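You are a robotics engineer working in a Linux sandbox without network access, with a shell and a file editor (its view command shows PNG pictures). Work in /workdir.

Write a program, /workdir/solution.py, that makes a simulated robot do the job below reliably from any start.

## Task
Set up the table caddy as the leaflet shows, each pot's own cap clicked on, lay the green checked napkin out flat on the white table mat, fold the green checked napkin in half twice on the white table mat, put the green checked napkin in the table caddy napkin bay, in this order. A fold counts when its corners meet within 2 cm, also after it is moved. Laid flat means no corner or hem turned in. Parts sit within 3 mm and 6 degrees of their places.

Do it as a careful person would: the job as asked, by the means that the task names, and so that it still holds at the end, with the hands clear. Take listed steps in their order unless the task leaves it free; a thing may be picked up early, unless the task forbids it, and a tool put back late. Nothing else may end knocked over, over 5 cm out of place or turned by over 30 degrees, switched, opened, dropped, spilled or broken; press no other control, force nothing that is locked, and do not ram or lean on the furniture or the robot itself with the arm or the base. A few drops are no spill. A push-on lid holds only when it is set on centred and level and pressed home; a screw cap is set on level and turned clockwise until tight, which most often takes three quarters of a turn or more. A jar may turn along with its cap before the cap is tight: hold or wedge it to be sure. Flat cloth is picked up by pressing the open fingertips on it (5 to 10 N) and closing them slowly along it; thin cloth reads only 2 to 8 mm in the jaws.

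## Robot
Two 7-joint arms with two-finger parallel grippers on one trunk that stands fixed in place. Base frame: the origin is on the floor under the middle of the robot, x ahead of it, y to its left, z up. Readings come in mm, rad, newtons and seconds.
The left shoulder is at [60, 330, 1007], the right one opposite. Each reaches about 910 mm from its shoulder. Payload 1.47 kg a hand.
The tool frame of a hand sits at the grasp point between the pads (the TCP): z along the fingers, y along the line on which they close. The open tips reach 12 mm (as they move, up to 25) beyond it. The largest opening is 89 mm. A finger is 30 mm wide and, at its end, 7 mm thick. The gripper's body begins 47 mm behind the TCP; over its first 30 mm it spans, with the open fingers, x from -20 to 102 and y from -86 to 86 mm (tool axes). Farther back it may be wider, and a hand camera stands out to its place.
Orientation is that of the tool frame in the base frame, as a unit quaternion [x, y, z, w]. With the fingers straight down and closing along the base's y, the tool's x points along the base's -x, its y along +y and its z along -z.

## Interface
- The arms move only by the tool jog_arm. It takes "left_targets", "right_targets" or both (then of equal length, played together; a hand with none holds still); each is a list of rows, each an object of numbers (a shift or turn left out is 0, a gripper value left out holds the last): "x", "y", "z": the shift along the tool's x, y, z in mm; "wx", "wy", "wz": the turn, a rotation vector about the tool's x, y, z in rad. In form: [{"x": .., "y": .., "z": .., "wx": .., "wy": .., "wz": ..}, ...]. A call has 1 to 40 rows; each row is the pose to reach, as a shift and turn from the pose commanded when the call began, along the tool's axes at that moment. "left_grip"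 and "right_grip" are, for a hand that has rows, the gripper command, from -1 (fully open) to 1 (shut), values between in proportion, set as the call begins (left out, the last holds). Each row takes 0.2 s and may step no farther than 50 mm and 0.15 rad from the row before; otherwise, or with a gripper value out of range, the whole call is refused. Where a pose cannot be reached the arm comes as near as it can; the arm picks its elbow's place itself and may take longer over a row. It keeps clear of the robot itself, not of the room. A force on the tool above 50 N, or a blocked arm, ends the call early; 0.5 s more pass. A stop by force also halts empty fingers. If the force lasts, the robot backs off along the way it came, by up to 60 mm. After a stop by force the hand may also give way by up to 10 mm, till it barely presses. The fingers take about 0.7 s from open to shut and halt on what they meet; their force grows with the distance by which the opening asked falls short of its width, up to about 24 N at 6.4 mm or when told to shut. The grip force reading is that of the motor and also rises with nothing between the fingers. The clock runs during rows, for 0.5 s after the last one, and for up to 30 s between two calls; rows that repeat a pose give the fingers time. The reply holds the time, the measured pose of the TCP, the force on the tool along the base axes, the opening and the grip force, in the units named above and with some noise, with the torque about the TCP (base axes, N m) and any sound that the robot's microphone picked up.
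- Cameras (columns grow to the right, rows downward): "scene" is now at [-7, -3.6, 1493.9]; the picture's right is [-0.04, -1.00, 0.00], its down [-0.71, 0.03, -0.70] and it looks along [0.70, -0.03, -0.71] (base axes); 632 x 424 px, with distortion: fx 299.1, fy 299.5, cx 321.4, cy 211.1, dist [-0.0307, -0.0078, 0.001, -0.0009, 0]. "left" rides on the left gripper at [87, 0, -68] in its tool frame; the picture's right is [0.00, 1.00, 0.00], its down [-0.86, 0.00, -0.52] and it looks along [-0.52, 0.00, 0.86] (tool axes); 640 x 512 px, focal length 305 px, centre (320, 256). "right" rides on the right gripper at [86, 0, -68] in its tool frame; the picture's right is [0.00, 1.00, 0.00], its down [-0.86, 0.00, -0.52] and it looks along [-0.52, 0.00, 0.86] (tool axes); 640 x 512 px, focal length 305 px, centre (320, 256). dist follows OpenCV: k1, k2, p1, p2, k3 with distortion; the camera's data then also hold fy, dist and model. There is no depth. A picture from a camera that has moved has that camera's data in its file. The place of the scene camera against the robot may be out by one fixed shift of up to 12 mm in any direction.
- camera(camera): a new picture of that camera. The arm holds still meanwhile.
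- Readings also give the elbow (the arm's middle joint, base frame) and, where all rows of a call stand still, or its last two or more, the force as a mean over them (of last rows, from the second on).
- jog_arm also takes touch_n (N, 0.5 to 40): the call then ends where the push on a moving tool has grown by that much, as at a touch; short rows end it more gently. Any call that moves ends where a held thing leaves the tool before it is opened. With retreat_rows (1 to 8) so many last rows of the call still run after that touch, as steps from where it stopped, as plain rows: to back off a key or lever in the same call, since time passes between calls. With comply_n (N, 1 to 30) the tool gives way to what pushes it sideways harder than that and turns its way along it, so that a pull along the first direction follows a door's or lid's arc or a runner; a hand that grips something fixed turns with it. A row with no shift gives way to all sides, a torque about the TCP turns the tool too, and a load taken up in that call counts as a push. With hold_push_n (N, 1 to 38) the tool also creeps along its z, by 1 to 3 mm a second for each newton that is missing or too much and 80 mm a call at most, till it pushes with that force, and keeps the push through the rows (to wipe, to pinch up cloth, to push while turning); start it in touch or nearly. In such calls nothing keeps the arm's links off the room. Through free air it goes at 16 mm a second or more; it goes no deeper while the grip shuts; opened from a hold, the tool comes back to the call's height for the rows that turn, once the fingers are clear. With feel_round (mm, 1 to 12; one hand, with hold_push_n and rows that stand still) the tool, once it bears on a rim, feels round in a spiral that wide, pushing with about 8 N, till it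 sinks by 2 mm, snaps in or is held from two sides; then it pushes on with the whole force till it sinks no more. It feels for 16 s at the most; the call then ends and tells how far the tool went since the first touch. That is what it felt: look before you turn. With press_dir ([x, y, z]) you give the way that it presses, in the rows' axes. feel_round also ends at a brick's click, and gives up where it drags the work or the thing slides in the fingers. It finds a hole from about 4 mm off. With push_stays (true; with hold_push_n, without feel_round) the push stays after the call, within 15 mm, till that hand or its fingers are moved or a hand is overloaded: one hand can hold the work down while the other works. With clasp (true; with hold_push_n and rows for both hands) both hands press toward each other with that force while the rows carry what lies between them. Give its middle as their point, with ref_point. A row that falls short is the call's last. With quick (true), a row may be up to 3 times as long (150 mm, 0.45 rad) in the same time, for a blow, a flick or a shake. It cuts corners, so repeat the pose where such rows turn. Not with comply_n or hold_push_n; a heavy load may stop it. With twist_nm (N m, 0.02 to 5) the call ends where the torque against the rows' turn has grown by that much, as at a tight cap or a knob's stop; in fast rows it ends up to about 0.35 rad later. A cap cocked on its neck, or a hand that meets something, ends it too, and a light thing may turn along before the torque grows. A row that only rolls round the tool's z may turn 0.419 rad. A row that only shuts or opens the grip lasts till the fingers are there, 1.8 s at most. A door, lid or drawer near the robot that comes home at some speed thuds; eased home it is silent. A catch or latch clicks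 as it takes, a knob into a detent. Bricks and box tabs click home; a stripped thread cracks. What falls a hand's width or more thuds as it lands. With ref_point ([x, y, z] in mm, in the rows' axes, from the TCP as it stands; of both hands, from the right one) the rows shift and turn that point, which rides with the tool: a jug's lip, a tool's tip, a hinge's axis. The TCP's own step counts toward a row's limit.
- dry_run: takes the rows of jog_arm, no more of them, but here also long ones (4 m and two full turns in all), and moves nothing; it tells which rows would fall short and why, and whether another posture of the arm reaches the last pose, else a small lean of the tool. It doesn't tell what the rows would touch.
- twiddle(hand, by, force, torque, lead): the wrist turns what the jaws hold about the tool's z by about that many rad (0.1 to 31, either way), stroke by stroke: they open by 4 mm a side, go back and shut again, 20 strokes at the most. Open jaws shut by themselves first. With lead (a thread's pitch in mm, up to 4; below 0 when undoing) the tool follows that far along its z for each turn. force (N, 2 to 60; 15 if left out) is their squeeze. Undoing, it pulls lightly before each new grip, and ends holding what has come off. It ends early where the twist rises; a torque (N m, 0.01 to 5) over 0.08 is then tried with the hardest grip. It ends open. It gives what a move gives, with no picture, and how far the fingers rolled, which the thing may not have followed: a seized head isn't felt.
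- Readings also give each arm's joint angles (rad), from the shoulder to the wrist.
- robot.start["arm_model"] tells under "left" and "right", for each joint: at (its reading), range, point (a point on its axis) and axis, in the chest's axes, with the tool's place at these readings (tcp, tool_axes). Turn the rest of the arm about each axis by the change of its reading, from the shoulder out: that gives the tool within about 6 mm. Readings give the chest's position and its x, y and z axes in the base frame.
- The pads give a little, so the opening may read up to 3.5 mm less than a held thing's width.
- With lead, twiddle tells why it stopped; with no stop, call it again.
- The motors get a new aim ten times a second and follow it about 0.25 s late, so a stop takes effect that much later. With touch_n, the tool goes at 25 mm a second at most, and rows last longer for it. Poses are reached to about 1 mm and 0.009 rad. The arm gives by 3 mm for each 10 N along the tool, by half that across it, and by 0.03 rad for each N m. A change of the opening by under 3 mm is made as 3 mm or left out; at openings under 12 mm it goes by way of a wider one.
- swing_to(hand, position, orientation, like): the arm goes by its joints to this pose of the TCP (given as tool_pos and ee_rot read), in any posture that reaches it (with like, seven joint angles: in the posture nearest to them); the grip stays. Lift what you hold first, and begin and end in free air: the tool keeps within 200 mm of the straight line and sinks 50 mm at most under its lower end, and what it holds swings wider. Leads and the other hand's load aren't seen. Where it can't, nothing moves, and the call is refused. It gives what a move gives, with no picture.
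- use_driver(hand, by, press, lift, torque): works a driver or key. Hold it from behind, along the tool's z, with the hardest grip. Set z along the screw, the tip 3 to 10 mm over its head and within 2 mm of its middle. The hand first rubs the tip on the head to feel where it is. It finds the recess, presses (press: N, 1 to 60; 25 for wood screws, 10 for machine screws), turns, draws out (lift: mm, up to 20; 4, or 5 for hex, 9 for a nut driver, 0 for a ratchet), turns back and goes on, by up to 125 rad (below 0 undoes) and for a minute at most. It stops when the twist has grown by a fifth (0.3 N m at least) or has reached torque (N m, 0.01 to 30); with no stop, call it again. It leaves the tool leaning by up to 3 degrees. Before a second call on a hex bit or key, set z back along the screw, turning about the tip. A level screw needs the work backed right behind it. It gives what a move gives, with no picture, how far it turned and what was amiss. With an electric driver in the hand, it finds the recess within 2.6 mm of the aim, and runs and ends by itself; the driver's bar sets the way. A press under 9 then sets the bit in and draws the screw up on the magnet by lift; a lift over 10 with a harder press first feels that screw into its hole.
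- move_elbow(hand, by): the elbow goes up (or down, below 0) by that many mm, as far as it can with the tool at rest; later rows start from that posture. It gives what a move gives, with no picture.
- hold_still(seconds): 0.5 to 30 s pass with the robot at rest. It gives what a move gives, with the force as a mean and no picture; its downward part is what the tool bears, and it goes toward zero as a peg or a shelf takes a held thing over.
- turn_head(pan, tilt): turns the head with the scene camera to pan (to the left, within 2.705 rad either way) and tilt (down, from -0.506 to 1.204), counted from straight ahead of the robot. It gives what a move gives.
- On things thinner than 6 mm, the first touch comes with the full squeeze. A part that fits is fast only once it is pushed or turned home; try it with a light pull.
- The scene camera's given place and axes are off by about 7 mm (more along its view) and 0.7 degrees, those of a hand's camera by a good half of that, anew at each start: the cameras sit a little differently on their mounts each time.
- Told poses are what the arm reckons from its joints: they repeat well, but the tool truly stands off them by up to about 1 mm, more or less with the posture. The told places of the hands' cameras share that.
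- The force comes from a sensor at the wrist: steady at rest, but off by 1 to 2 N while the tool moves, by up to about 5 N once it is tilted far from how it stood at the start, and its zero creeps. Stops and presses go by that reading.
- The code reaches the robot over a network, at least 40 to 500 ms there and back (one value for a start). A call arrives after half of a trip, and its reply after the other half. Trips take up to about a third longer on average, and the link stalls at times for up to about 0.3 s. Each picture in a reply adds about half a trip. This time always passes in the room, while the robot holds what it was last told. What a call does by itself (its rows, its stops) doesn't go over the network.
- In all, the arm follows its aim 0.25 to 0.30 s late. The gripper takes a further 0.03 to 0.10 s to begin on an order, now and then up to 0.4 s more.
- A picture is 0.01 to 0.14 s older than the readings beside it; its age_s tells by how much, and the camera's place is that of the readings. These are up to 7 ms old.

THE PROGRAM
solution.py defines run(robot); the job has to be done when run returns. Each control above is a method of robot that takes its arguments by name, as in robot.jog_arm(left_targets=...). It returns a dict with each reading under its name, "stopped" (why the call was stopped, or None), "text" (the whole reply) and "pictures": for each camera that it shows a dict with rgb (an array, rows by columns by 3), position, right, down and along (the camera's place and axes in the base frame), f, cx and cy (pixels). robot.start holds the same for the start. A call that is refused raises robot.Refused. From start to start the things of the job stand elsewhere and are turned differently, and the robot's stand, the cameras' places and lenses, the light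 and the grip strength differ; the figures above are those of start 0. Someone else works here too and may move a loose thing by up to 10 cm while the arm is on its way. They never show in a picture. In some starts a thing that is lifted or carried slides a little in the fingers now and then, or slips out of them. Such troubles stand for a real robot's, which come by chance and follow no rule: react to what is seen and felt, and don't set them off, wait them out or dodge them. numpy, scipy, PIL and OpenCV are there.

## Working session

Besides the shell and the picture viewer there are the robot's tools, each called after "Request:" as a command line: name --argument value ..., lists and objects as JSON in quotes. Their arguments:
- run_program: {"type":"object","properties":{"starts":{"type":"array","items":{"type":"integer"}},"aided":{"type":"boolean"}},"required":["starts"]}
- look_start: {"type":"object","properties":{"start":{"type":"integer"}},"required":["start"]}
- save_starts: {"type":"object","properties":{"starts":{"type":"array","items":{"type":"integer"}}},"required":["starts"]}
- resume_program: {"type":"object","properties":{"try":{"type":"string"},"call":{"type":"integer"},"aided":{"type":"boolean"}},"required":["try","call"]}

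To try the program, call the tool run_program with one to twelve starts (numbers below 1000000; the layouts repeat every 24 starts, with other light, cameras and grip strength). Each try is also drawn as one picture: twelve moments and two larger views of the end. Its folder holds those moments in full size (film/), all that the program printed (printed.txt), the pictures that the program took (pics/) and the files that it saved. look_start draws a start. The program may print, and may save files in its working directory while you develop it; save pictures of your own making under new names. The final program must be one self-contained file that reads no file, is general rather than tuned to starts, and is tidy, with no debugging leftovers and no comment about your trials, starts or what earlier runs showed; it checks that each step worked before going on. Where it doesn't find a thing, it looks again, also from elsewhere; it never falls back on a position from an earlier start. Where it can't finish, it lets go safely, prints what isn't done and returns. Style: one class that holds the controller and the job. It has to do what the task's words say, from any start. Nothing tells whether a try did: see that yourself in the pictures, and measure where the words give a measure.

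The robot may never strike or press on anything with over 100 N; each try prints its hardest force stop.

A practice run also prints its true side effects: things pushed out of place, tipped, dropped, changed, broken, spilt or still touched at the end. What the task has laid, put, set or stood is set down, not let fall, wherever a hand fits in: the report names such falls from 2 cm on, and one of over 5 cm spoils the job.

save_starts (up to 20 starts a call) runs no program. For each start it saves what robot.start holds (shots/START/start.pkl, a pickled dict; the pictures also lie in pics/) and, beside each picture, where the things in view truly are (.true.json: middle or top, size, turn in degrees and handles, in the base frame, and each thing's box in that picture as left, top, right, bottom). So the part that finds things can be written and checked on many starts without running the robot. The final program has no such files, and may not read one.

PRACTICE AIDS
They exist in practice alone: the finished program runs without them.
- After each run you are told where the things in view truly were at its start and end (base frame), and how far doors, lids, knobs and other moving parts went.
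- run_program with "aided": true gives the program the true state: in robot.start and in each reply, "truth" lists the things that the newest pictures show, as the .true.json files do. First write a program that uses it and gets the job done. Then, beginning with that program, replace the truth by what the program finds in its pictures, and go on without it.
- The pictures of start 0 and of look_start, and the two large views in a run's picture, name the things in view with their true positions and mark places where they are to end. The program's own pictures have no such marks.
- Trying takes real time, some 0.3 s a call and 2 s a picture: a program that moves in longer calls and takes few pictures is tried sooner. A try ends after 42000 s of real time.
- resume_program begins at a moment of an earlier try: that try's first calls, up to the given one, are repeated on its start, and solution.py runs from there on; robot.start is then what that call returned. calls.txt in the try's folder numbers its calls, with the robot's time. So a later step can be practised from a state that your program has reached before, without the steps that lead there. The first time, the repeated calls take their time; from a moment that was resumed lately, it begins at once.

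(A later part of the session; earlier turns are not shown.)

View /workdir/view/starts0.png

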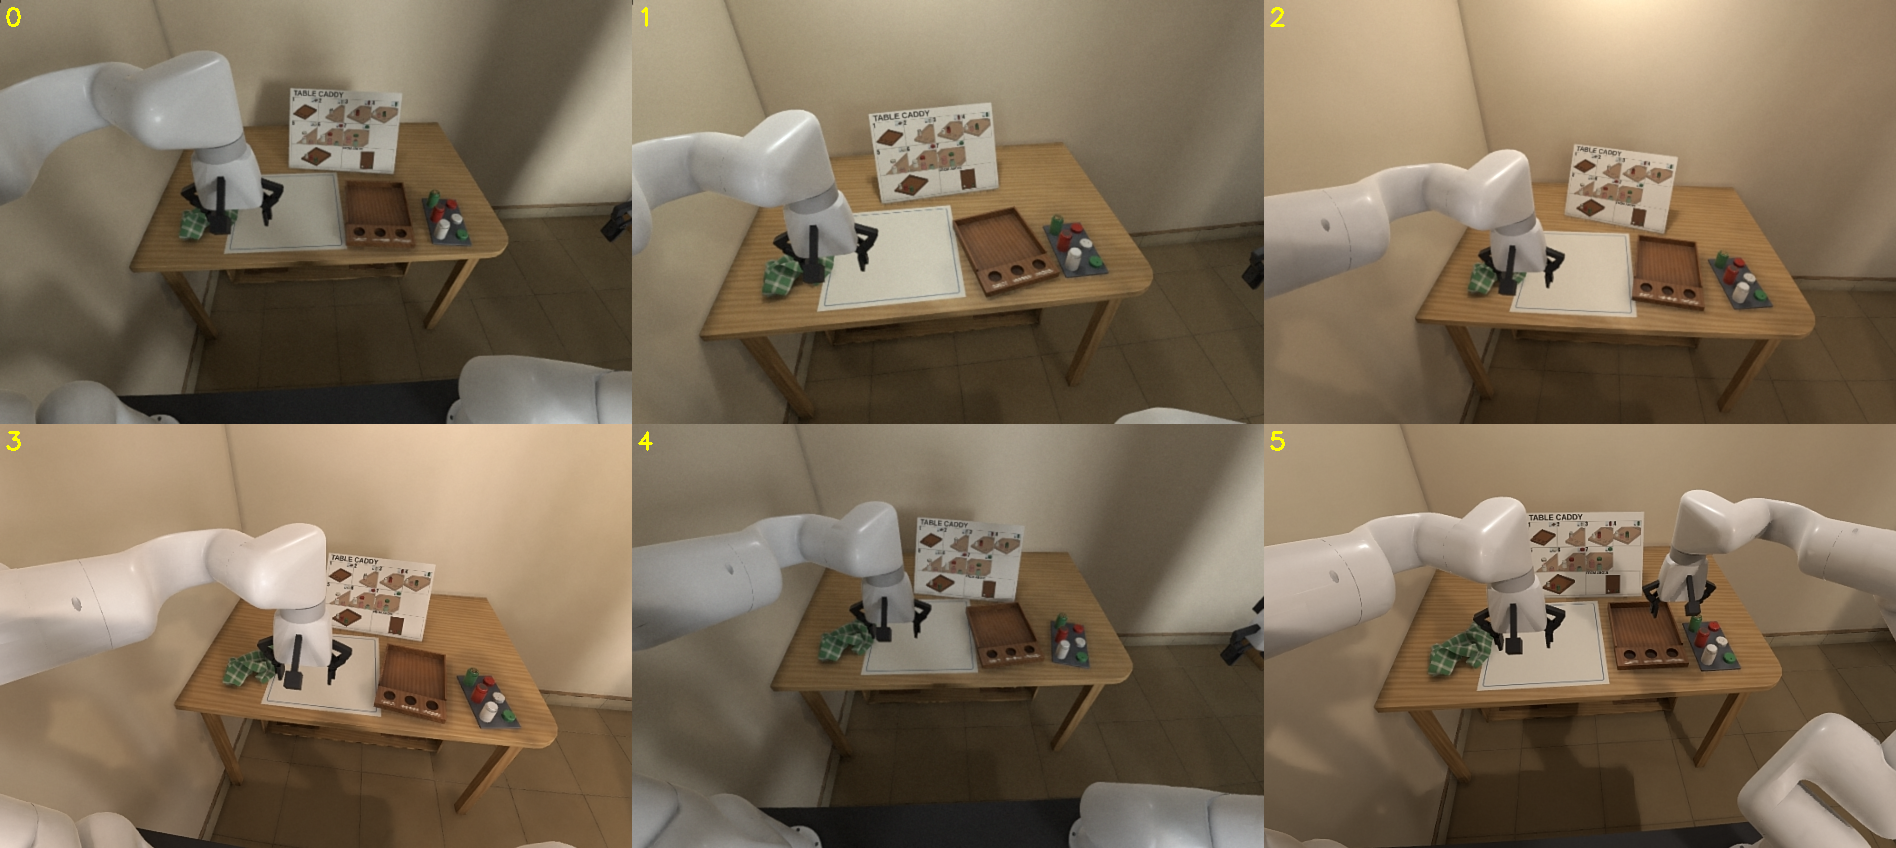

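View /workdir/view/starts2.png

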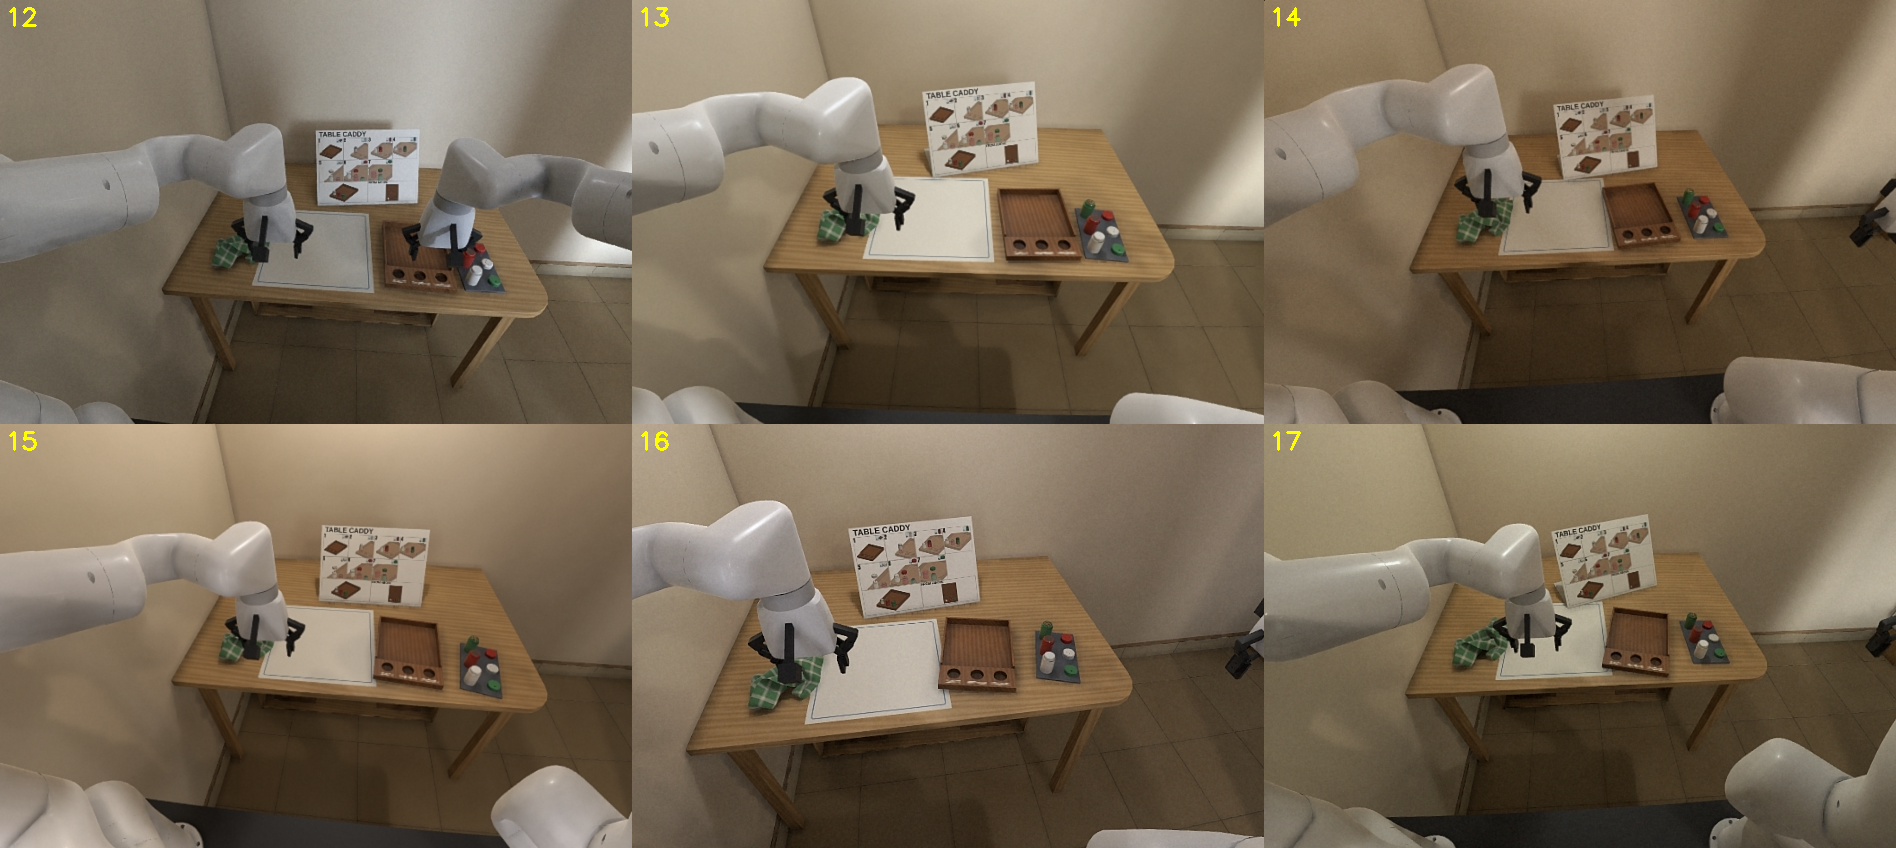

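```bash
cd /workdir; mkdir -p dev; cat > dev/base.py <<'E'
import numpy as np, cv2, pickle, time
from scipy.spatial.transform import Rotation as Rot

DOWN = Rot.from_matrix([[-1, 0, 0], [0, 1, 0], [0, 0, -1]])
def ori(yaw=0., pitch=0., roll=0.):
    """yaw about base z; pitch>0 tips the fingers forward (before yaw); roll about x"""
    return Rot.from_euler('z', yaw, degrees=True) * Rot.from_euler('y', -pitch, degrees=True) * Rot.from_euler('x', roll, degrees=True) * DOWN

class Base:
    def __init__(s, robot):
        s.r = robot
        s.last = robot.start
        s.n = 0
        s.cmd = {h: s.pose(h) for h in ('left', 'right')}
    def pose(s, h):
        return np.array(s.last[h + '_tool_pos'], float), Rot.from_quat(s.last[h + '_ee_rot'])
    def call(s, name, **k):
        t=time.time()
        r = getattr(s.r, name)(**k)
        s.last = {**s.last, **r}
        s.reply = r
        return r
    def rows(s, h, pts, n=None, step=40., astep=0.12):
        p0, R0 = s.cmd[h]
        out = []
        p, R = p0, R0
        for q, Q in pts:
            q = np.array(q, float); Q = R if Q is None else Q
            d = (R.inv() * Q).as_rotvec()
            m = n or max(1, int(np.ceil(max(np.linalg.norm(q - p) / step, np.linalg.norm(d) / astep))))
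            for i in range(1, m + 1):
                out.append((p + (q - p) * i / m, R * Rot.from_rotvec(d * i / m)))
            p, R = q, Q
        return out
    def enc(s, h, poses):
        p0, R0 = s.cmd[h]
        rows = []
        for p, R in poses:
            d = R0.inv().apply(p - p0); w = (R0.inv() * R).as_rotvec()
            rows.append(dict(zip(('x', 'y', 'z', 'wx', 'wy', 'wz'), map(float, (*d, *w)))))
        return rows
    def play(s, plan, grip={}, **k):
        n = max(len(v) for v in plan.values())
        plan = {h: v + [v[-1]] * (n - len(v)) for h, v in plan.items()}
        for i in range(0, n, 40):
            a = {}
            for h, v in plan.items():
                a[h + '_targets'] = s.enc(h, v[i:i + 40])
                if h in grip: a[h + '_grip'] = grip[h]
            r = s.call('jog_arm', **a, **k)
            for h, v in plan.items():
                s.cmd[h] = v[i:i + 40][-1]
                if r['stopped'] or 'hold_push_n' in k or np.linalg.norm(s.pose(h)[0] - s.cmd[h][0]) > 8:
                    s.cmd[h] = s.pose(h)
            if r['stopped']:
                print('stopped:', r['stopped']); break
        return r
    def move(s, h, p, R=None, grip=None, step=40., astep=0.12, **k):
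        return s.play({h: s.rows(h, [(p, R)], step=step, astep=astep)}, {} if grip is None else {h: grip}, **k)
    def look(s, cam, name=None):
        r = s.call('camera', camera=cam)
        pic = r['pictures'][cam]
        s.n += 1
        pickle.dump({'pic': pic, 'truth': r.get('truth'), 'read': {k:v for k,v in s.last.items() if k not in ('pictures','truth','text')}}, open(f'p{s.n:02d}_{name or cam}.pkl', 'wb'))
        return pic
E
cat > dev/e1.py <<'E'
def run(robot):
    b = Base(robot)
    print(robot.start.get('truth'))
    t=time.time()
    r=b.move('right', (560, -230, 1000), ori(0, 0)); print(r['text'], list(r.keys()), list(r['pictures'].keys()), time.time()-t)
    r=b.move('left', (560, 380, 1000), ori(0, 0)); print(r['text'])
    t=time.time()
    b.look('right'); print(b.reply['text'], time.time()-t)
    b.look('left')
    b.look('scene')
    r=b.move('right', (760, -100, 960), ori(0, 35)); print(r['text'])
    b.look('right')
    r=b.move('right', (820, -60, 940), ori(0, 35)); print(r['text'])
    b.look('right')
    r=b.move('right', (820, -200, 940), ori(0, 35)); print(r['text'])
    b.look('right')
    r=b.move('right', (620, -230, 900), ori(0, -20)); print(r['text'])
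    b.look('right')
    r=b.move('right', (680, -450, 900), ori(0, -20)); print(r['text'])
    b.look('right')
    r=b.move('right', (560, -450, 860), ori(0, 10)); print(r['text'])
    b.look('right')
    r=b.move('left', (740, 350, 920), ori(0, -25)); print(r['text'])
    b.look('left')
E
cat dev/base.py dev/e1.py > solution.py
```

```text
(no output)
```

Request:
run_program --starts '[0]' --aided true

```text
start 0: the program ran to its end; ended at 28 s after 19 calls; force stops 0; side effects: none; picture: runs/004_start0/film.png
truly, at the start (base frame, mm): wooden table caddy middle [688.0, -230.0, 756.0], turned -96.0 degrees; salt cellar middle [579.0, -414.0, 778.0], turned 173.0 degrees; pepper pot middle [648.0, -422.0, 778.0], turned 173.0 degrees; toothpick pot middle [718.0, -430.0, 778.0], turned 173.0 degrees; white pot cap middle [640.0, -492.0, 755.0], turned 173.0 degrees; red pot cap middle [709.0, -500.0, 755.0], turned 173.0 degrees; green pot cap middle [570.0, -484.0, 755.0], turned 173.0 degrees; green checked napkin middle [688.0, 350.0, 759.0], its own corners [[692.0, 364.0, 741.0], [604.0, 409.0, 741.0], [657.0, 300.0, 741.0], [834.0, 322.0, 741.0]], 25% lying open; white table mat top [735.0, 79.0, 740.0], turned -90.0 degrees; table caddy napkin bay top [721.0, -233.0, 746.0], turned -96.0 degrees
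truly, at the end (base frame, mm): wooden table caddy middle [688.0, -230.0, 756.0], turned -96.0 degrees; salt cellar middle [579.0, -414.0, 778.0], turned 173.0 degrees; pepper pot middle [648.0, -422.0, 778.0], turned 173.0 degrees; toothpick pot middle [718.0, -430.0, 778.0], turned 173.0 degrees; white pot cap middle [640.0, -492.0, 755.0], turned 173.0 degrees; red pot cap middle [709.0, -500.0, 755.0], turned 173.0 degrees; green pot cap middle [570.0, -484.0, 755.0], turned 173.0 degrees; green checked napkin middle [688.0, 350.0, 759.0], its own corners [[692.0, 364.0, 741.0], [604.0, 409.0, 741.0], [657.0, 300.0, 741.0], [834.0, 322.0, 741.0]], 25% lying open; white table mat top [735.0, 79.0, 740.0], turned -90.0 degrees; table caddy napkin bay top [721.0, -233.0, 746.0], turned -96.0 degrees; little grey board middle [644.0, -457.0, 744.0], turned -97.0 degrees
e_rot: [-0.004, 0.986, 0.0, -0.169]
right_force: [-0.5, 0.2, 0.5]
right_ft_torque: [-0.01, -0.1, 0.0]
right_grip_width: 88.8
right_grip_force: 0.1
right_joint angles: [-3.037, -1.293, 1.787, 0.445, 1.133, 2.051, 2.758]
right_elbow: [348.8, -351.0, 1077.0]
right hand out of reach, approached as far as the arm can: row 6 (row 6: joint 1 at its end (1 is at the shoulder); short by 29.0 mm and 0.0 rad)
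right joints allow a turn about the tool's z of: [0.175, -5.76]
chest position: [-0.2, 0.0, 1006.9]
chest axes: [[1.0, 0.0, 0.0], [0.0, 1.0, 0.0], [0.0, 0.0, 1.0]]
head pan, tilt: [-0.038, 0.794]
time: 25.9
left_tool_pos: [559.6, 378.4, 1000.7]
left_ee_rot: [-0.001, 1.0, -0.001, -0.001]
left_force: [0.1, 0.0, -0.4]
left_ft_torque: [-0.01, 0.01, 0.0]
left_grip_width: 88.8
left_grip_force: 0.0
left_joint angles: [1.829, -0.328, -1.772, 1.826, -0.337, 1.265, -2.988]
left_elbow: [135.9, 418.0, 1281.1]
right_tool_pos: [559.7, -449.6, 860.2]
right_ee_rot: [0.001, 0.996, 0.002, 0.088]
right_force: [-0.3, 0.3, -0.2]
right_ft_torque: [-0.05, -0.03, 0.0]
right_grip_width: 88.8
right_grip_force: 0.0
right_joint angles: [-2.108, -1.134, 1.545, 2.089, 1.333, 1.297, 2.082]
right_elbow: [241.0, -129.0, 1132.0]
right joints allow a turn about the tool's z of: [0.873, -5.585]
chest position: [-0.3, 0.1, 1006.9]
chest axes: [[1.0, -0.0001, 0.0], [0.0001, 1.0, -0.0001], [0.0, 0.0001, 1.0]]
head pan, tilt: [-0.038, 0.794]
stopped: stopped in row 2 (left hand): the arm was blocked; the commanded pose is now the measured one
time: 27.5
left_tool_pos: [564.7, 377.0, 1001.0]
left_ee_rot: [-0.002, 1.0, 0.003, -0.003]
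left_force: [0.1, 0.1, -0.1]
left_ft_torque: [-0.02, 0.02, 0.01]
left_grip_width: 88.8
left_grip_force: 0.0
left_joint angles: [1.878, -0.349, -1.803, 1.799, -0.36, 1.283, -2.969]
left_elbow: [142.9, 421.0, 1277.9]
right_tool_pos: [560.8, -449.3, 859.8]
right_ee_rot: [0.001, 0.996, 0.002, 0.086]
right_force: [-0.5, 0.3, 0.1]
right_ft_torque: [-0.04, -0.08, 0.0]
right_grip_width: 88.8
right_grip_force: 0.2
right_joint angles: [-2.112, -1.136, 1.545, 2.084, 1.332, 1.299, 2.086]
right_elbow: [241.0, -129.8, 1132.0]
left joints allow a turn about the tool's z of: [0.524, -6.109]
the left forearm leant on something, up to 27 N
chest position: [0.0, -0.4, 1006.9]
chest axes: [[1.0, 0.0, -0.0002], [0.0, 1.0, 0.0004], [0.0002, -0.0004, 1.0]]
head pan, tilt: [-0.038, 0.794]
stops so far: 1
stopped in row 2 (left hand): the arm was blocked; the commanded pose is now the measured one
```

View /workdir/runs/004_start0/film.png

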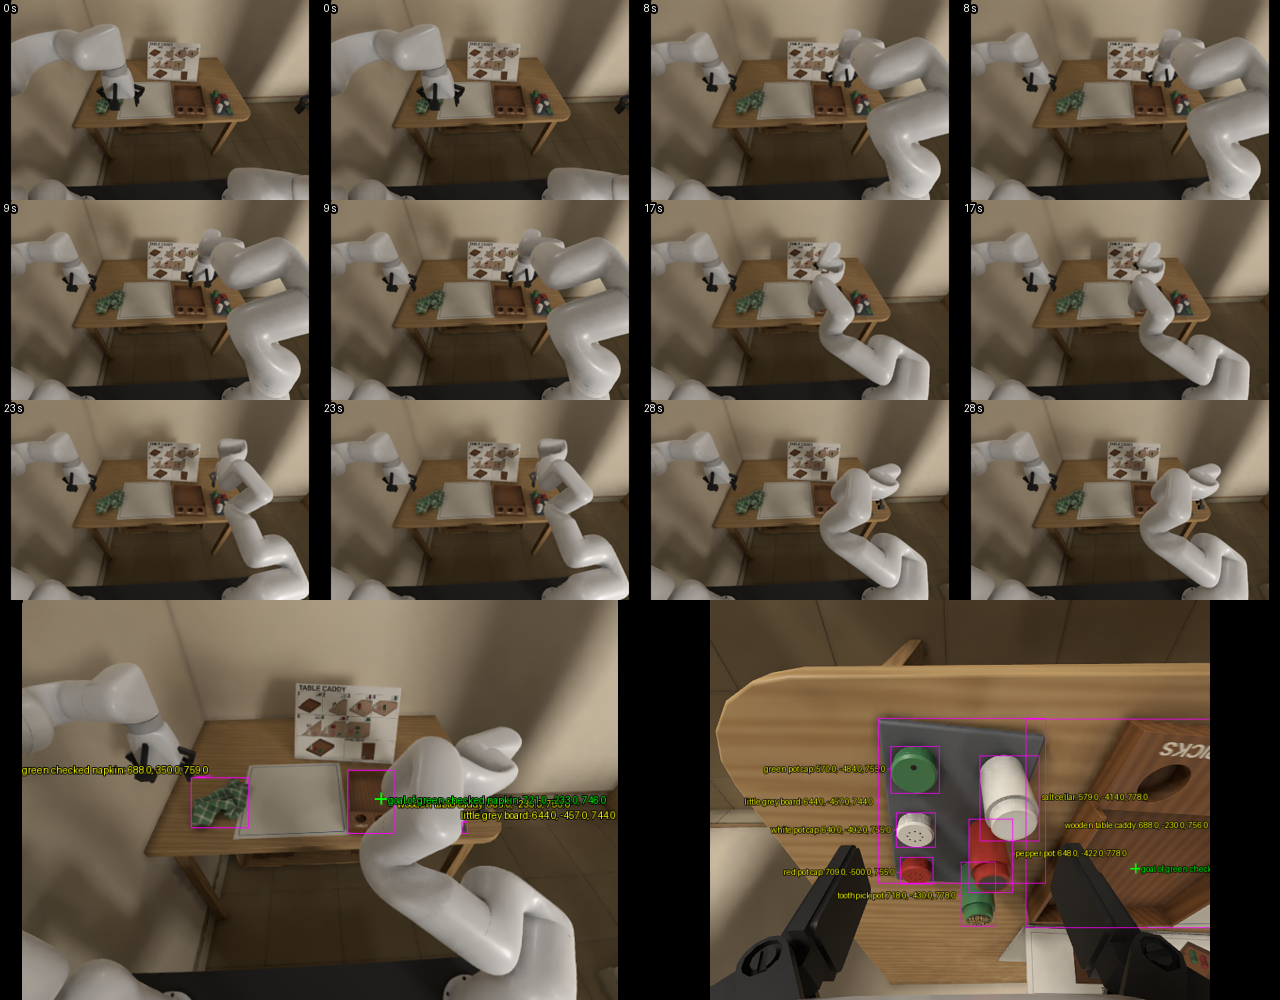

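```bash
cd /workdir/runs/004_start0; ls -R . | head -80; cat calls.txt; head -c 6000 printed.txt | tail -c 4500; grep -n "out of reach\|leant\|stopped" printed.txt
```

```text
.:
calls.txt
film
film.png
p01_right.pkl
p02_left.pkl
p03_scene.pkl
p04_right.pkl
p05_right.pkl
p06_right.pkl
p07_right.pkl
p08_right.pkl
p09_right.pkl
p10_left.pkl
pics
printed.txt
solution.py

./film:
00_0s.png
01_0s.png
02_8s.png
03_8s.png
04_9s.png
05_9s.png
06_17s.png
07_17s.png
08_23s.png
09_23s.png
10_28s.png
11_28s.png

./pics:
000_left.json
000_left.png
000_right.json
000_right.png
000_scene.json
000_scene.png
004_right.json
004_right.png
005_left.json
005_left.png
006_scene.json
006_scene.png
008_right.json
008_right.png
010_right.json
010_right.png
013_right.json
013_right.png
015_right.json
015_right.png
018_right.json
018_right.png
020_right.json
020_right.png
022_left.json
022_left.png
1 4.1 s jog_arm
2 7.8 s jog_arm
3 8.1 s camera
4 8.6 s camera
5 9.1 s camera
6 11.5 s jog_arm
7 11.8 s camera
8 13.6 s jog_arm
9 13.9 s camera
10 16.6 s jog_arm
11 16.9 s camera
12 19.8 s jog_arm
13 20.1 s camera
14 23.4 s jog_arm
15 23.7 s camera
16 25.9 s jog_arm
17 26.2 s camera
18 27.5 s jog_arm
19 27.8 s camera
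0, 202.0], 'yaw': -96.0}]
time: 4.1
left_tool_pos: [370.1, 129.3, 1083.0]
left_ee_rot: [-0.001, 1.0, -0.001, -0.001]
left_force: [0.0, 0.2, 0.0]
left_ft_torque: [-0.03, -0.01, 0.0]
left_grip_width: 88.8
left_grip_force: 0.0
left_joint angles: [1.066, -0.405, -0.393, 2.072, -0.15, 1.449, -2.417]
left_elbow: [43.1, 401.9, 1295.2]
right_tool_pos: [559.9, -231.8, 1000.7]
right_ee_rot: [0.001, 1.0, 0.001, 0.0]
right_force: [-0.3, 0.0, -0.1]
right_ft_torque: [0.01, -0.05, 0.0]
right_grip_width: 88.8
right_grip_force: 0.0
right_joint angles: [-1.744, -0.449, 1.714, 1.789, 0.463, 1.312, 3.002]
right_elbow: [134.1, -206.9, 1267.9]
right joints allow a turn about the tool's z of: [0.349, -6.283]
chest position: [-0.2, 0.0, 1006.9]
chest axes: [[1.0, 0.0, 0.0], [0.0, 1.0, 0.0], [0.0, 0.0, 1.0]]
head pan, tilt: [-0.038, 0.794] ['stopped', 'text', 'time', 'left_tool_pos', 'left_ee_rot', 'left_force', 'left_ft_torque', 'left_grip_width', 'left_grip_force', 'left_joint angles', 'left_elbow', 'right_tool_pos', 'right_ee_rot', 'right_force', 'right_ft_torque', 'right_grip_width', 'right_grip_force', 'right_joint angles', 'right_elbow', "right joints allow a turn about the tool's z of", 'chest position', 'chest axes', 'head pan, tilt', 'truth', 'pictures'] [] 8.75648021697998
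time: 7.8
left_tool_pos: [559.5, 378.4, 1000.7]
left_ee_rot: [-0.001, 1.0, 0.0, 0.0]
left_force: [0.1, 0.2, -0.3]
left_ft_torque: [-0.03, 0.0, -0.01]
left_grip_width: 88.8
left_grip_force: 0.0
left_joint angles: [1.827, -0.323, -1.772, 1.827, -0.333, 1.264, -2.99]
left_elbow: [135.9, 416.8, 1281.0]
right_tool_pos: [559.9, -231.6, 1000.6]
right_ee_rot: [0.001, 1.0, 0.001, 0.0]
right_force: [0.0, -0.2, -0.4]
right_ft_torque: [0.04, 0.0, 0.0]
right_grip_width: 88.8
right_grip_force: 0.0
right_joint angles: [-1.744, -0.449, 1.714, 1.789, 0.463, 1.312, 3.002]
right_elbow: [134.1, -206.9, 1267.9]
left joints allow a turn about the tool's z of: [0.524, -6.109]
chest position: [-0.2, 0.0, 1006.9]
chest axes: [[1.0, 0.0, 0.0], [0.0, 1.0, 0.0], [0.0, 0.0, 1.0]]
head pan, tilt: [-0.038, 0.794]
taken 2.132533073425293
time: 11.5
left_tool_pos: [559.7, 378.6, 1000.5]
left_ee_rot: [-0.001, 1.0, 0.0, 0.0]
left_force: [-0.1, 0.1, -0.1]
left_ft_torque: [0.0, -0.02, 0.0]
left_grip_width: 88.8
left_grip_force: 0.0
left_joint angles: [1.829, -0.325, -1.773, 1.827, -0.335, 1.264, -2.99]
left_elbow: [135.9, 416.8, 1281.0]
right_tool_pos: [760.1, -101.8, 961.3]
right_ee_rot: [0.0, 0.954, 0.001, 0.299]
right_force: [-0.4, 0.3, -0.4]
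right_ft_torque: [-0.04, -0.1, -0.03]
right_grip_width: 88.8
right_grip_force: 0.0
right_joint angles: [-1.998, -0.972, 1.958, 1.443, 0.99, 0.73, 3.0]
right_elbow: [209.0, -119.9, 1155.9]
right joints allow a turn about the tool's z of: [0.0, -6.283]
chest position: [-0.2, 0.0, 1006.9]
chest axes: [[1.0, 0.0, 0.0], [0.0, 1.0, 0.0], [0.0, 0.0, 1.0]]
head pan, tilt: [-0.038, 0.794]
time: 13.6
left_tool_pos: [559.6, 379.3, 1000.6]
left_ee_rot: [-0.002, 1.0, 0.0, 0.0]
left_force: [0.2, -0.1, -0.1]
left_ft_torque: [0.0, 0.04, 0.0]
left_grip_width: 88.8
left_grip_force: 0.0
left_joint angles: [1.827, -0.325, -1.772, 1.827, -0.333, 1.264, -2.99]
left_elbow: [135.9, 416.8, 1281.0]
right_tool_pos: [809.0, -69.1, 943.1]
right_ee_rot: [0.0, 0.954, -0.001, 0.299]
right_force: [0.0, -0.2, -0.4]
right_ft_torque: [0.0, -0.04, 0.01]
right_grip_width: 88.8
right_grip_force: 0.1
right_joint angles: [-2.154, -1.452, 1.466, 1.049, 1.562, 1.115, 3.065]
right_elbow: [263.1, -116.1, 1047.1]
right hand out of reach, approached as far as the arm can: row 2 (row 2: joint 7 at its end (1 is at the shoulder); short by 13.0 mm and 0.0 rad)
right joints allow a turn about the tool's z of: [0.0, -6.109]
chest position: [-0.1, 0.0, 1006.9]
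chest axes: [[1.0, 0.0002, -0.0001], [-0.0002, 1.0, 0.0001], [0.0001, -0.0001, 1.0]]
head pan, tilt: [-0.038, 0.794]
time: 16.6
left_tool_pos: [559.8, 378.9, 1000.6]
left_ee_rot: [-0.002, 1.0, 0.0, 0.0]
left_force: [0.0, 0.1, -0.2]
left_ft_torque: [-0.02, 0.01, 0.0]
left_grip_width: 88.8
left_grip_force: 0.1
left_joint angles: [1.829, -0.326, -1.773, 1.827, -0.335, 1.265, -2.988]
left_elbow: [135.9, 416.8, 1281.0]
right_tool_pos: [821.1, -196.3, 940.0]
right_ee_rot: [-0.002, 0.953, 0.001, 0.303]
right_force: [-0.5, -0.2, 0.2]
right_ft_torque: [0.02, -0.05, 0.02]
right_grip_width: 88.8
right_grip_force: 0.0
right_joint angles: [-2.211, -1.396, 1.538, 1.253, 1.632, 1.077, 2.761]
right_elbow: [273.9, -129.8, 1060.0]
right joints allow a turn about the tool'22:head pan, tilt: [-0.038, 0.794] ['stopped', 'text', 'time', 'left_tool_pos', 'left_ee_rot', 'left_force', 'left_ft_torque', 'left_grip_width', 'left_grip_force', 'left_joint angles', 'left_elbow', 'right_tool_pos', 'right_ee_rot', 'right_force', 'right_ft_torque', 'right_grip_width', 'right_grip_force', 'right_joint angles', 'right_elbow', "right joints allow a turn about the tool's z of", 'chest position', 'chest axes', 'head pan, tilt', 'truth', 'pictures'] [] 8.75648021697998
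83:right hand out of reach, approached as far as the arm can: row 2 (row 2: joint 7 at its end (1 is at the shoulder); short by 13.0 mm and 0.0 rad)
147:right hand out of reach, approached as far as the arm can: row 6 (row 6: joint 1 at its end (1 is at the shoulder); short by 29.0 mm and 0.0 rad)
173:stopped: stopped in row 2 (left hand): the arm was blocked; the commanded pose is now the measured one
192:the left forearm leant on something, up to 27 N
197:stopped in row 2 (left hand): the arm was blocked; the commanded pose is now the measured one
```

```bash
cd /workdir/runs/004_start0/pics; python3 -c "
import cv2,numpy as np
def L(n): return cv2.rotate(cv2.imread(n),cv2.ROTATE_180)
cv2.imwrite('/workdir/view/a.png',cv2.resize(L('010_right.png'),None,fx=2.5,fy=2.5,interpolation=cv2.INTER_CUBIC))
cv2.imwrite('/workdir/view/b.png',np.vstack([np.hstack([L('004_right.png'),L('005_left.png'),L('008_right.png')]),np.hstack([L('015_right.png'),L('018_right.png'),L('020_right.png')])]))
"
```

```text
(no output)
```

View /workdir/view/a.png

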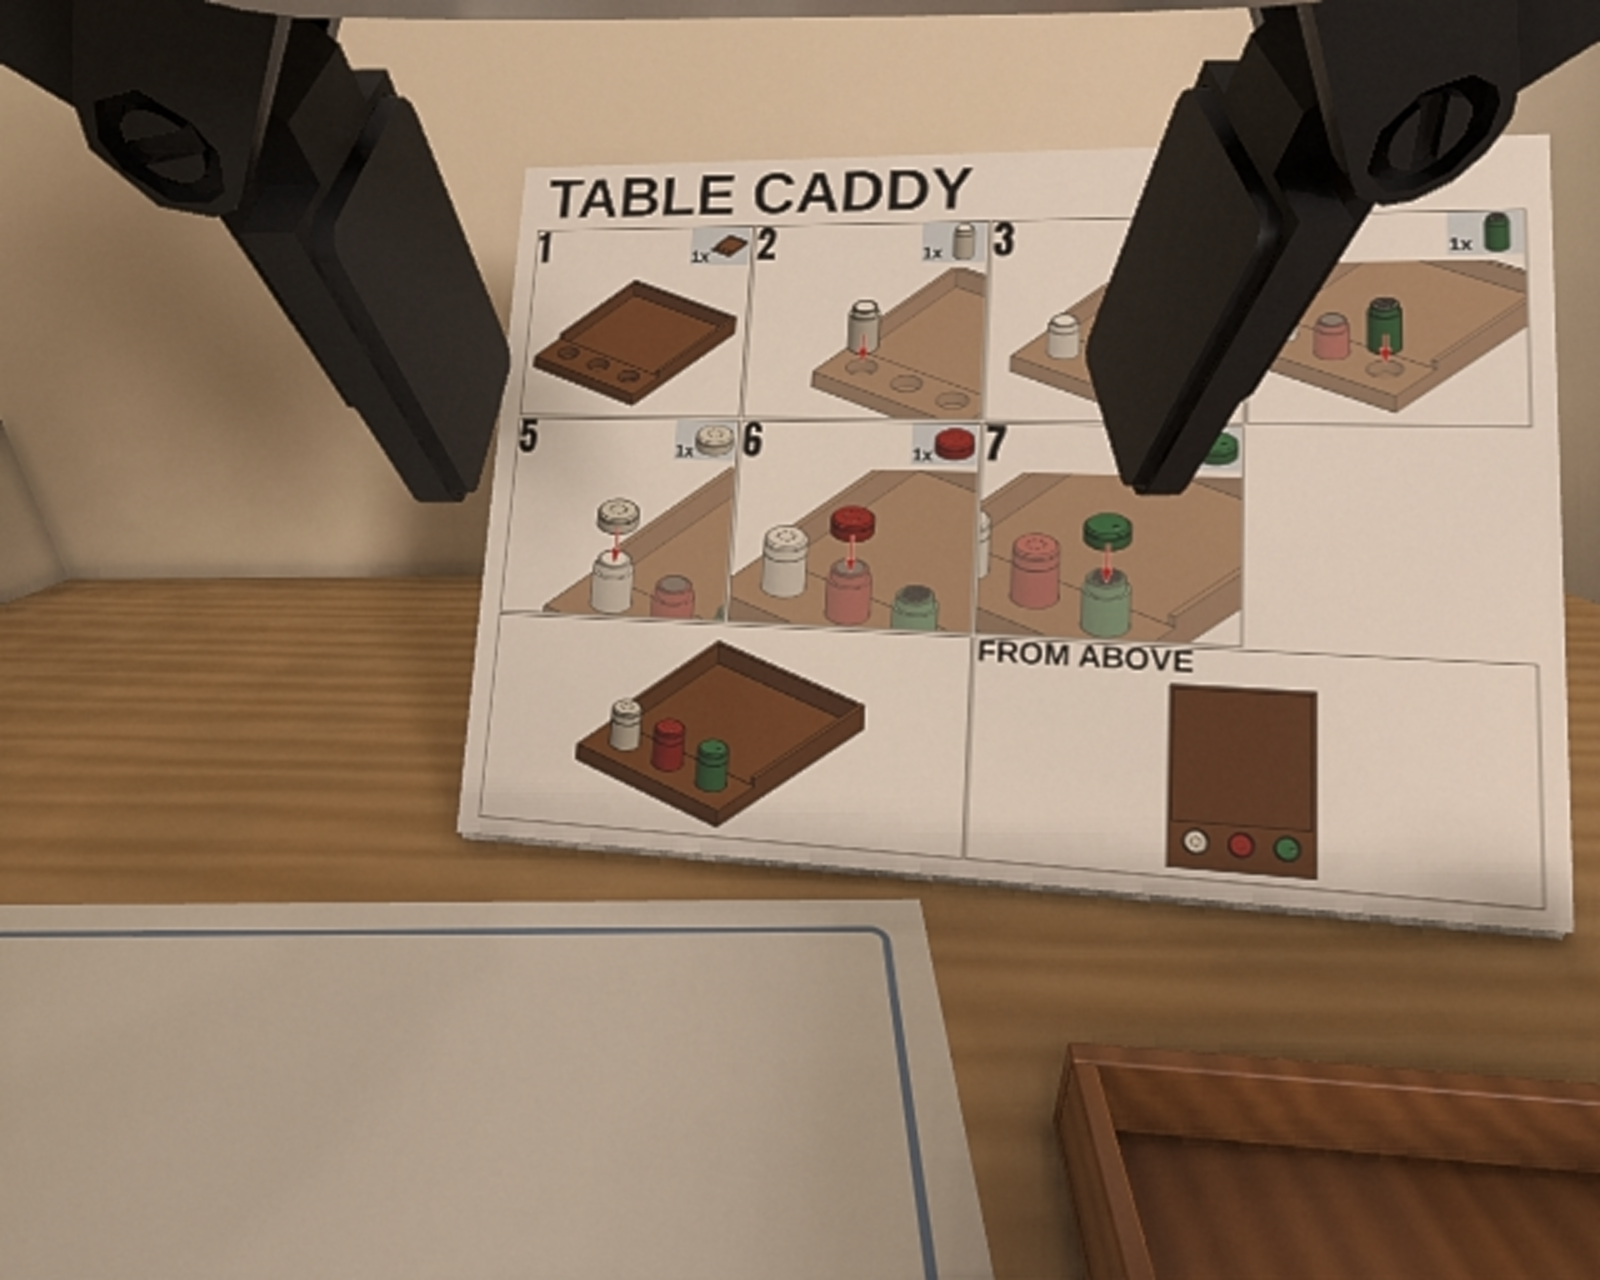

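View /workdir/view/b.png

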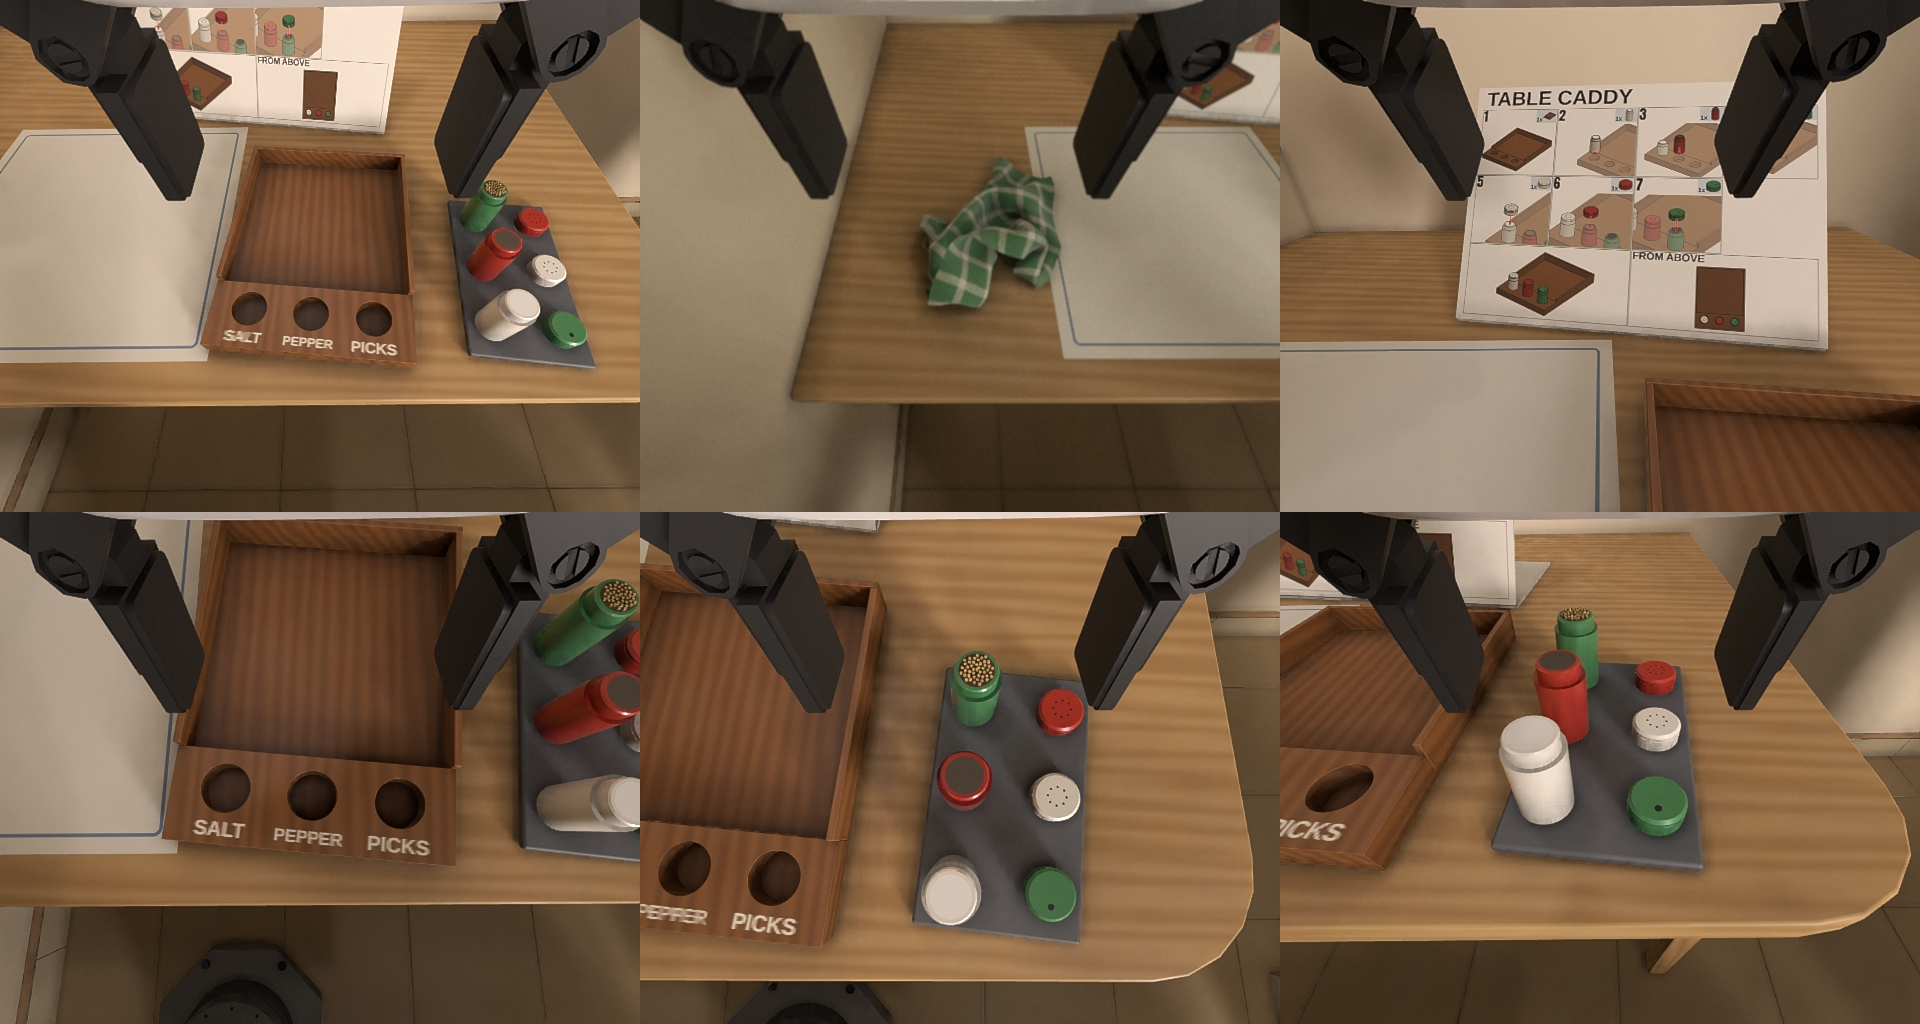

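```bash
cd /workdir; cat > tools/geo.py <<'E'
import numpy as np, cv2, pickle, json
from scipy.spatial.transform import Rotation as Rot
def ray(p,uv):
    uv=np.asarray(uv,float).reshape(-1,2)
    K=np.array([[p['f'],0,p['cx']],[0,p.get('fy',p['f']),p['cy']],[0,0,1]])
    n=cv2.undistortPoints(uv[:,None],K,np.array(p.get('dist',np.zeros(5)),float))[:,0]
    return n[:,:1]*np.array(p['right'])+n[:,1:]*np.array(p['down'])+np.array(p['along'])
def onz(p,uv,z):
    d=ray(p,uv); o=np.array(p['position']); return o+d*((z-o[2])/d[:,2:])
def proj(p,P):
    P=np.asarray(P,float); sh=P.shape[:-1]
    q=(P.reshape(-1,3)-p['position'])@np.array([p['right'],p['down'],p['along']]).T
    x,y=q[:,0]/q[:,2],q[:,1]/q[:,2]
    k1,k2,p1,p2,k3=p.get('dist',np.zeros(5)); r=x*x+y*y; k=1+r*(k1+r*(k2+r*k3))
    u=x*k+2*p1*x*y+p2*(r+2*x*x); v=y*k+p1*(r+2*y*y)+2*p2*x*y
    return np.stack([p['f']*u+p['cx'],p.get('fy',p['f'])*v+p['cy']],-1).reshape(*sh,2)
def ortho(p,x0,x1,y0,y1,z,s=1.):
    X,Y=np.meshgrid(np.arange(x1,x0,-1/s),np.arange(y1,y0,-1/s),indexing='ij')
    uv=proj(p,np.stack([X,Y,X*0+z],-1)).astype(np.float32)
    return cv2.remap(p['rgb'],uv[...,0],uv[...,1],cv2.INTER_CUBIC)
def load(n): return pickle.load(open(n,'rb'))
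def loadpic(n):
    p=json.load(open(n[:-4]+'.json')); p={k:(np.array(v) if isinstance(v,list) else v) for k,v in p.items()}
    p['rgb']=cv2.imread(n)[:,:,::-1].copy(); return p
MODEL=load('/workdir/shots/0/start.pkl')['arm_model']
def fk(h,q,model=MODEL):
    m=model[h]; R=np.eye(3); t=np.zeros(3); pts=[]; ax=[]
    for i in range(7):
        a=np.array(m['axis'][i]); a=a/np.linalg.norm(a); p=np.array(m['point'][i])
        pts.append(R@p+t); ax.append(R@a)
        Ri=Rot.from_rotvec(a*(q[i]-m['at'][i])).as_matrix()
        t=R@(p-Ri@p)+t; R=R@Ri
    o=np.array([0,0,1007.])
    return R@m['tcp']+t+o, R@np.array(m['tool_axes']).T, np.array(pts)+o, np.array(ax)
E
cat > /tmp/t.py <<'E'
import sys; sys.path.insert(0,'tools')
from geo import *
np.set_printoptions(precision=2,suppress=True)
p=load('runs/004_start0/p02_left.pkl')['pic']
U=lambda u,v:(639-u,511-v)
print('table',onz(p,[U(152,399),U(245,22),U(600,401)],740))
print('mat',onz(p,[U(385,127),U(424,358)],740))
print('floor/wall',onz(p,[U(268,420),U(262,505),U(255,505)],0))
for h in ('left','right'):
    P,R,pts,ax=fk(h,np.zeros(7)); print(h,P,R,pts,ax,sep='\n')
p=load('runs/004_start0/p07_right.pkl')['pic']
o=ortho(p,520,860,-360,-100,758,3)
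p2=load('runs/004_start0/p08_right.pkl')['pic']
o2=ortho(p2,520,860,-560,-260,808,3)
cv2.imwrite('view/a.png',np.hstack([o,o2])[:,:,::-1])
E
python3 /tmp/t.py
```

```text
table [[ 506.36  542.25  740.  ]
 [1308.87  553.2   740.  ]
 [ 505.41  103.63  740.  ]]
mat [[924.55 267.76 740.  ]
 [545.91 268.54 740.  ]]
floor/wall [[523.99 535.86   0.  ]
 [319.02 534.18   0.  ]
 [318.99 553.34   0.  ]]
left
[ -40.99  329.88 1889.21]
[[-1.  0. -0.]
 [-0. -1. -0.]
 [-0. -0.  1.]]
[[  60.    330.   1007.  ]
 [  60.    330.   1007.  ]
 [  59.94  329.98 1299.98]
 [ 112.57  329.97 1300.  ]
 [  35.08  329.92 1642.44]
 [  35.08  329.92 1642.44]
 [ -40.99  329.94 1739.41]]
[[ 0.  0. -1.]
 [-0.  1.  0.]
 [ 0. -0. -1.]
 [-0.  1. -0.]
 [-0. -0. -1.]
 [-0.  1. -0.]
 [ 0.  0. -1.]]
right
[ -41.01 -330.11 1889.18]
[[-1.  0. -0.]
 [-0. -1. -0.]
 [-0. -0.  1.]]
[[  60.   -330.   1007.  ]
 [  60.   -330.   1007.  ]
 [  60.03 -329.97 1300.  ]
 [ 112.5  -330.04 1299.96]
 [  34.95 -330.04 1642.43]
 [  34.95 -330.04 1642.43]
 [ -41.08 -330.07 1739.38]]
[[ 0.  0.  1.]
 [ 0.  1.  0.]
 [-0. -0.  1.]
 [-0.  1.  0.]
 [-0. -0.  1.]
 [-0.  1. -0.]
 [-0. -0.  1.]]
```

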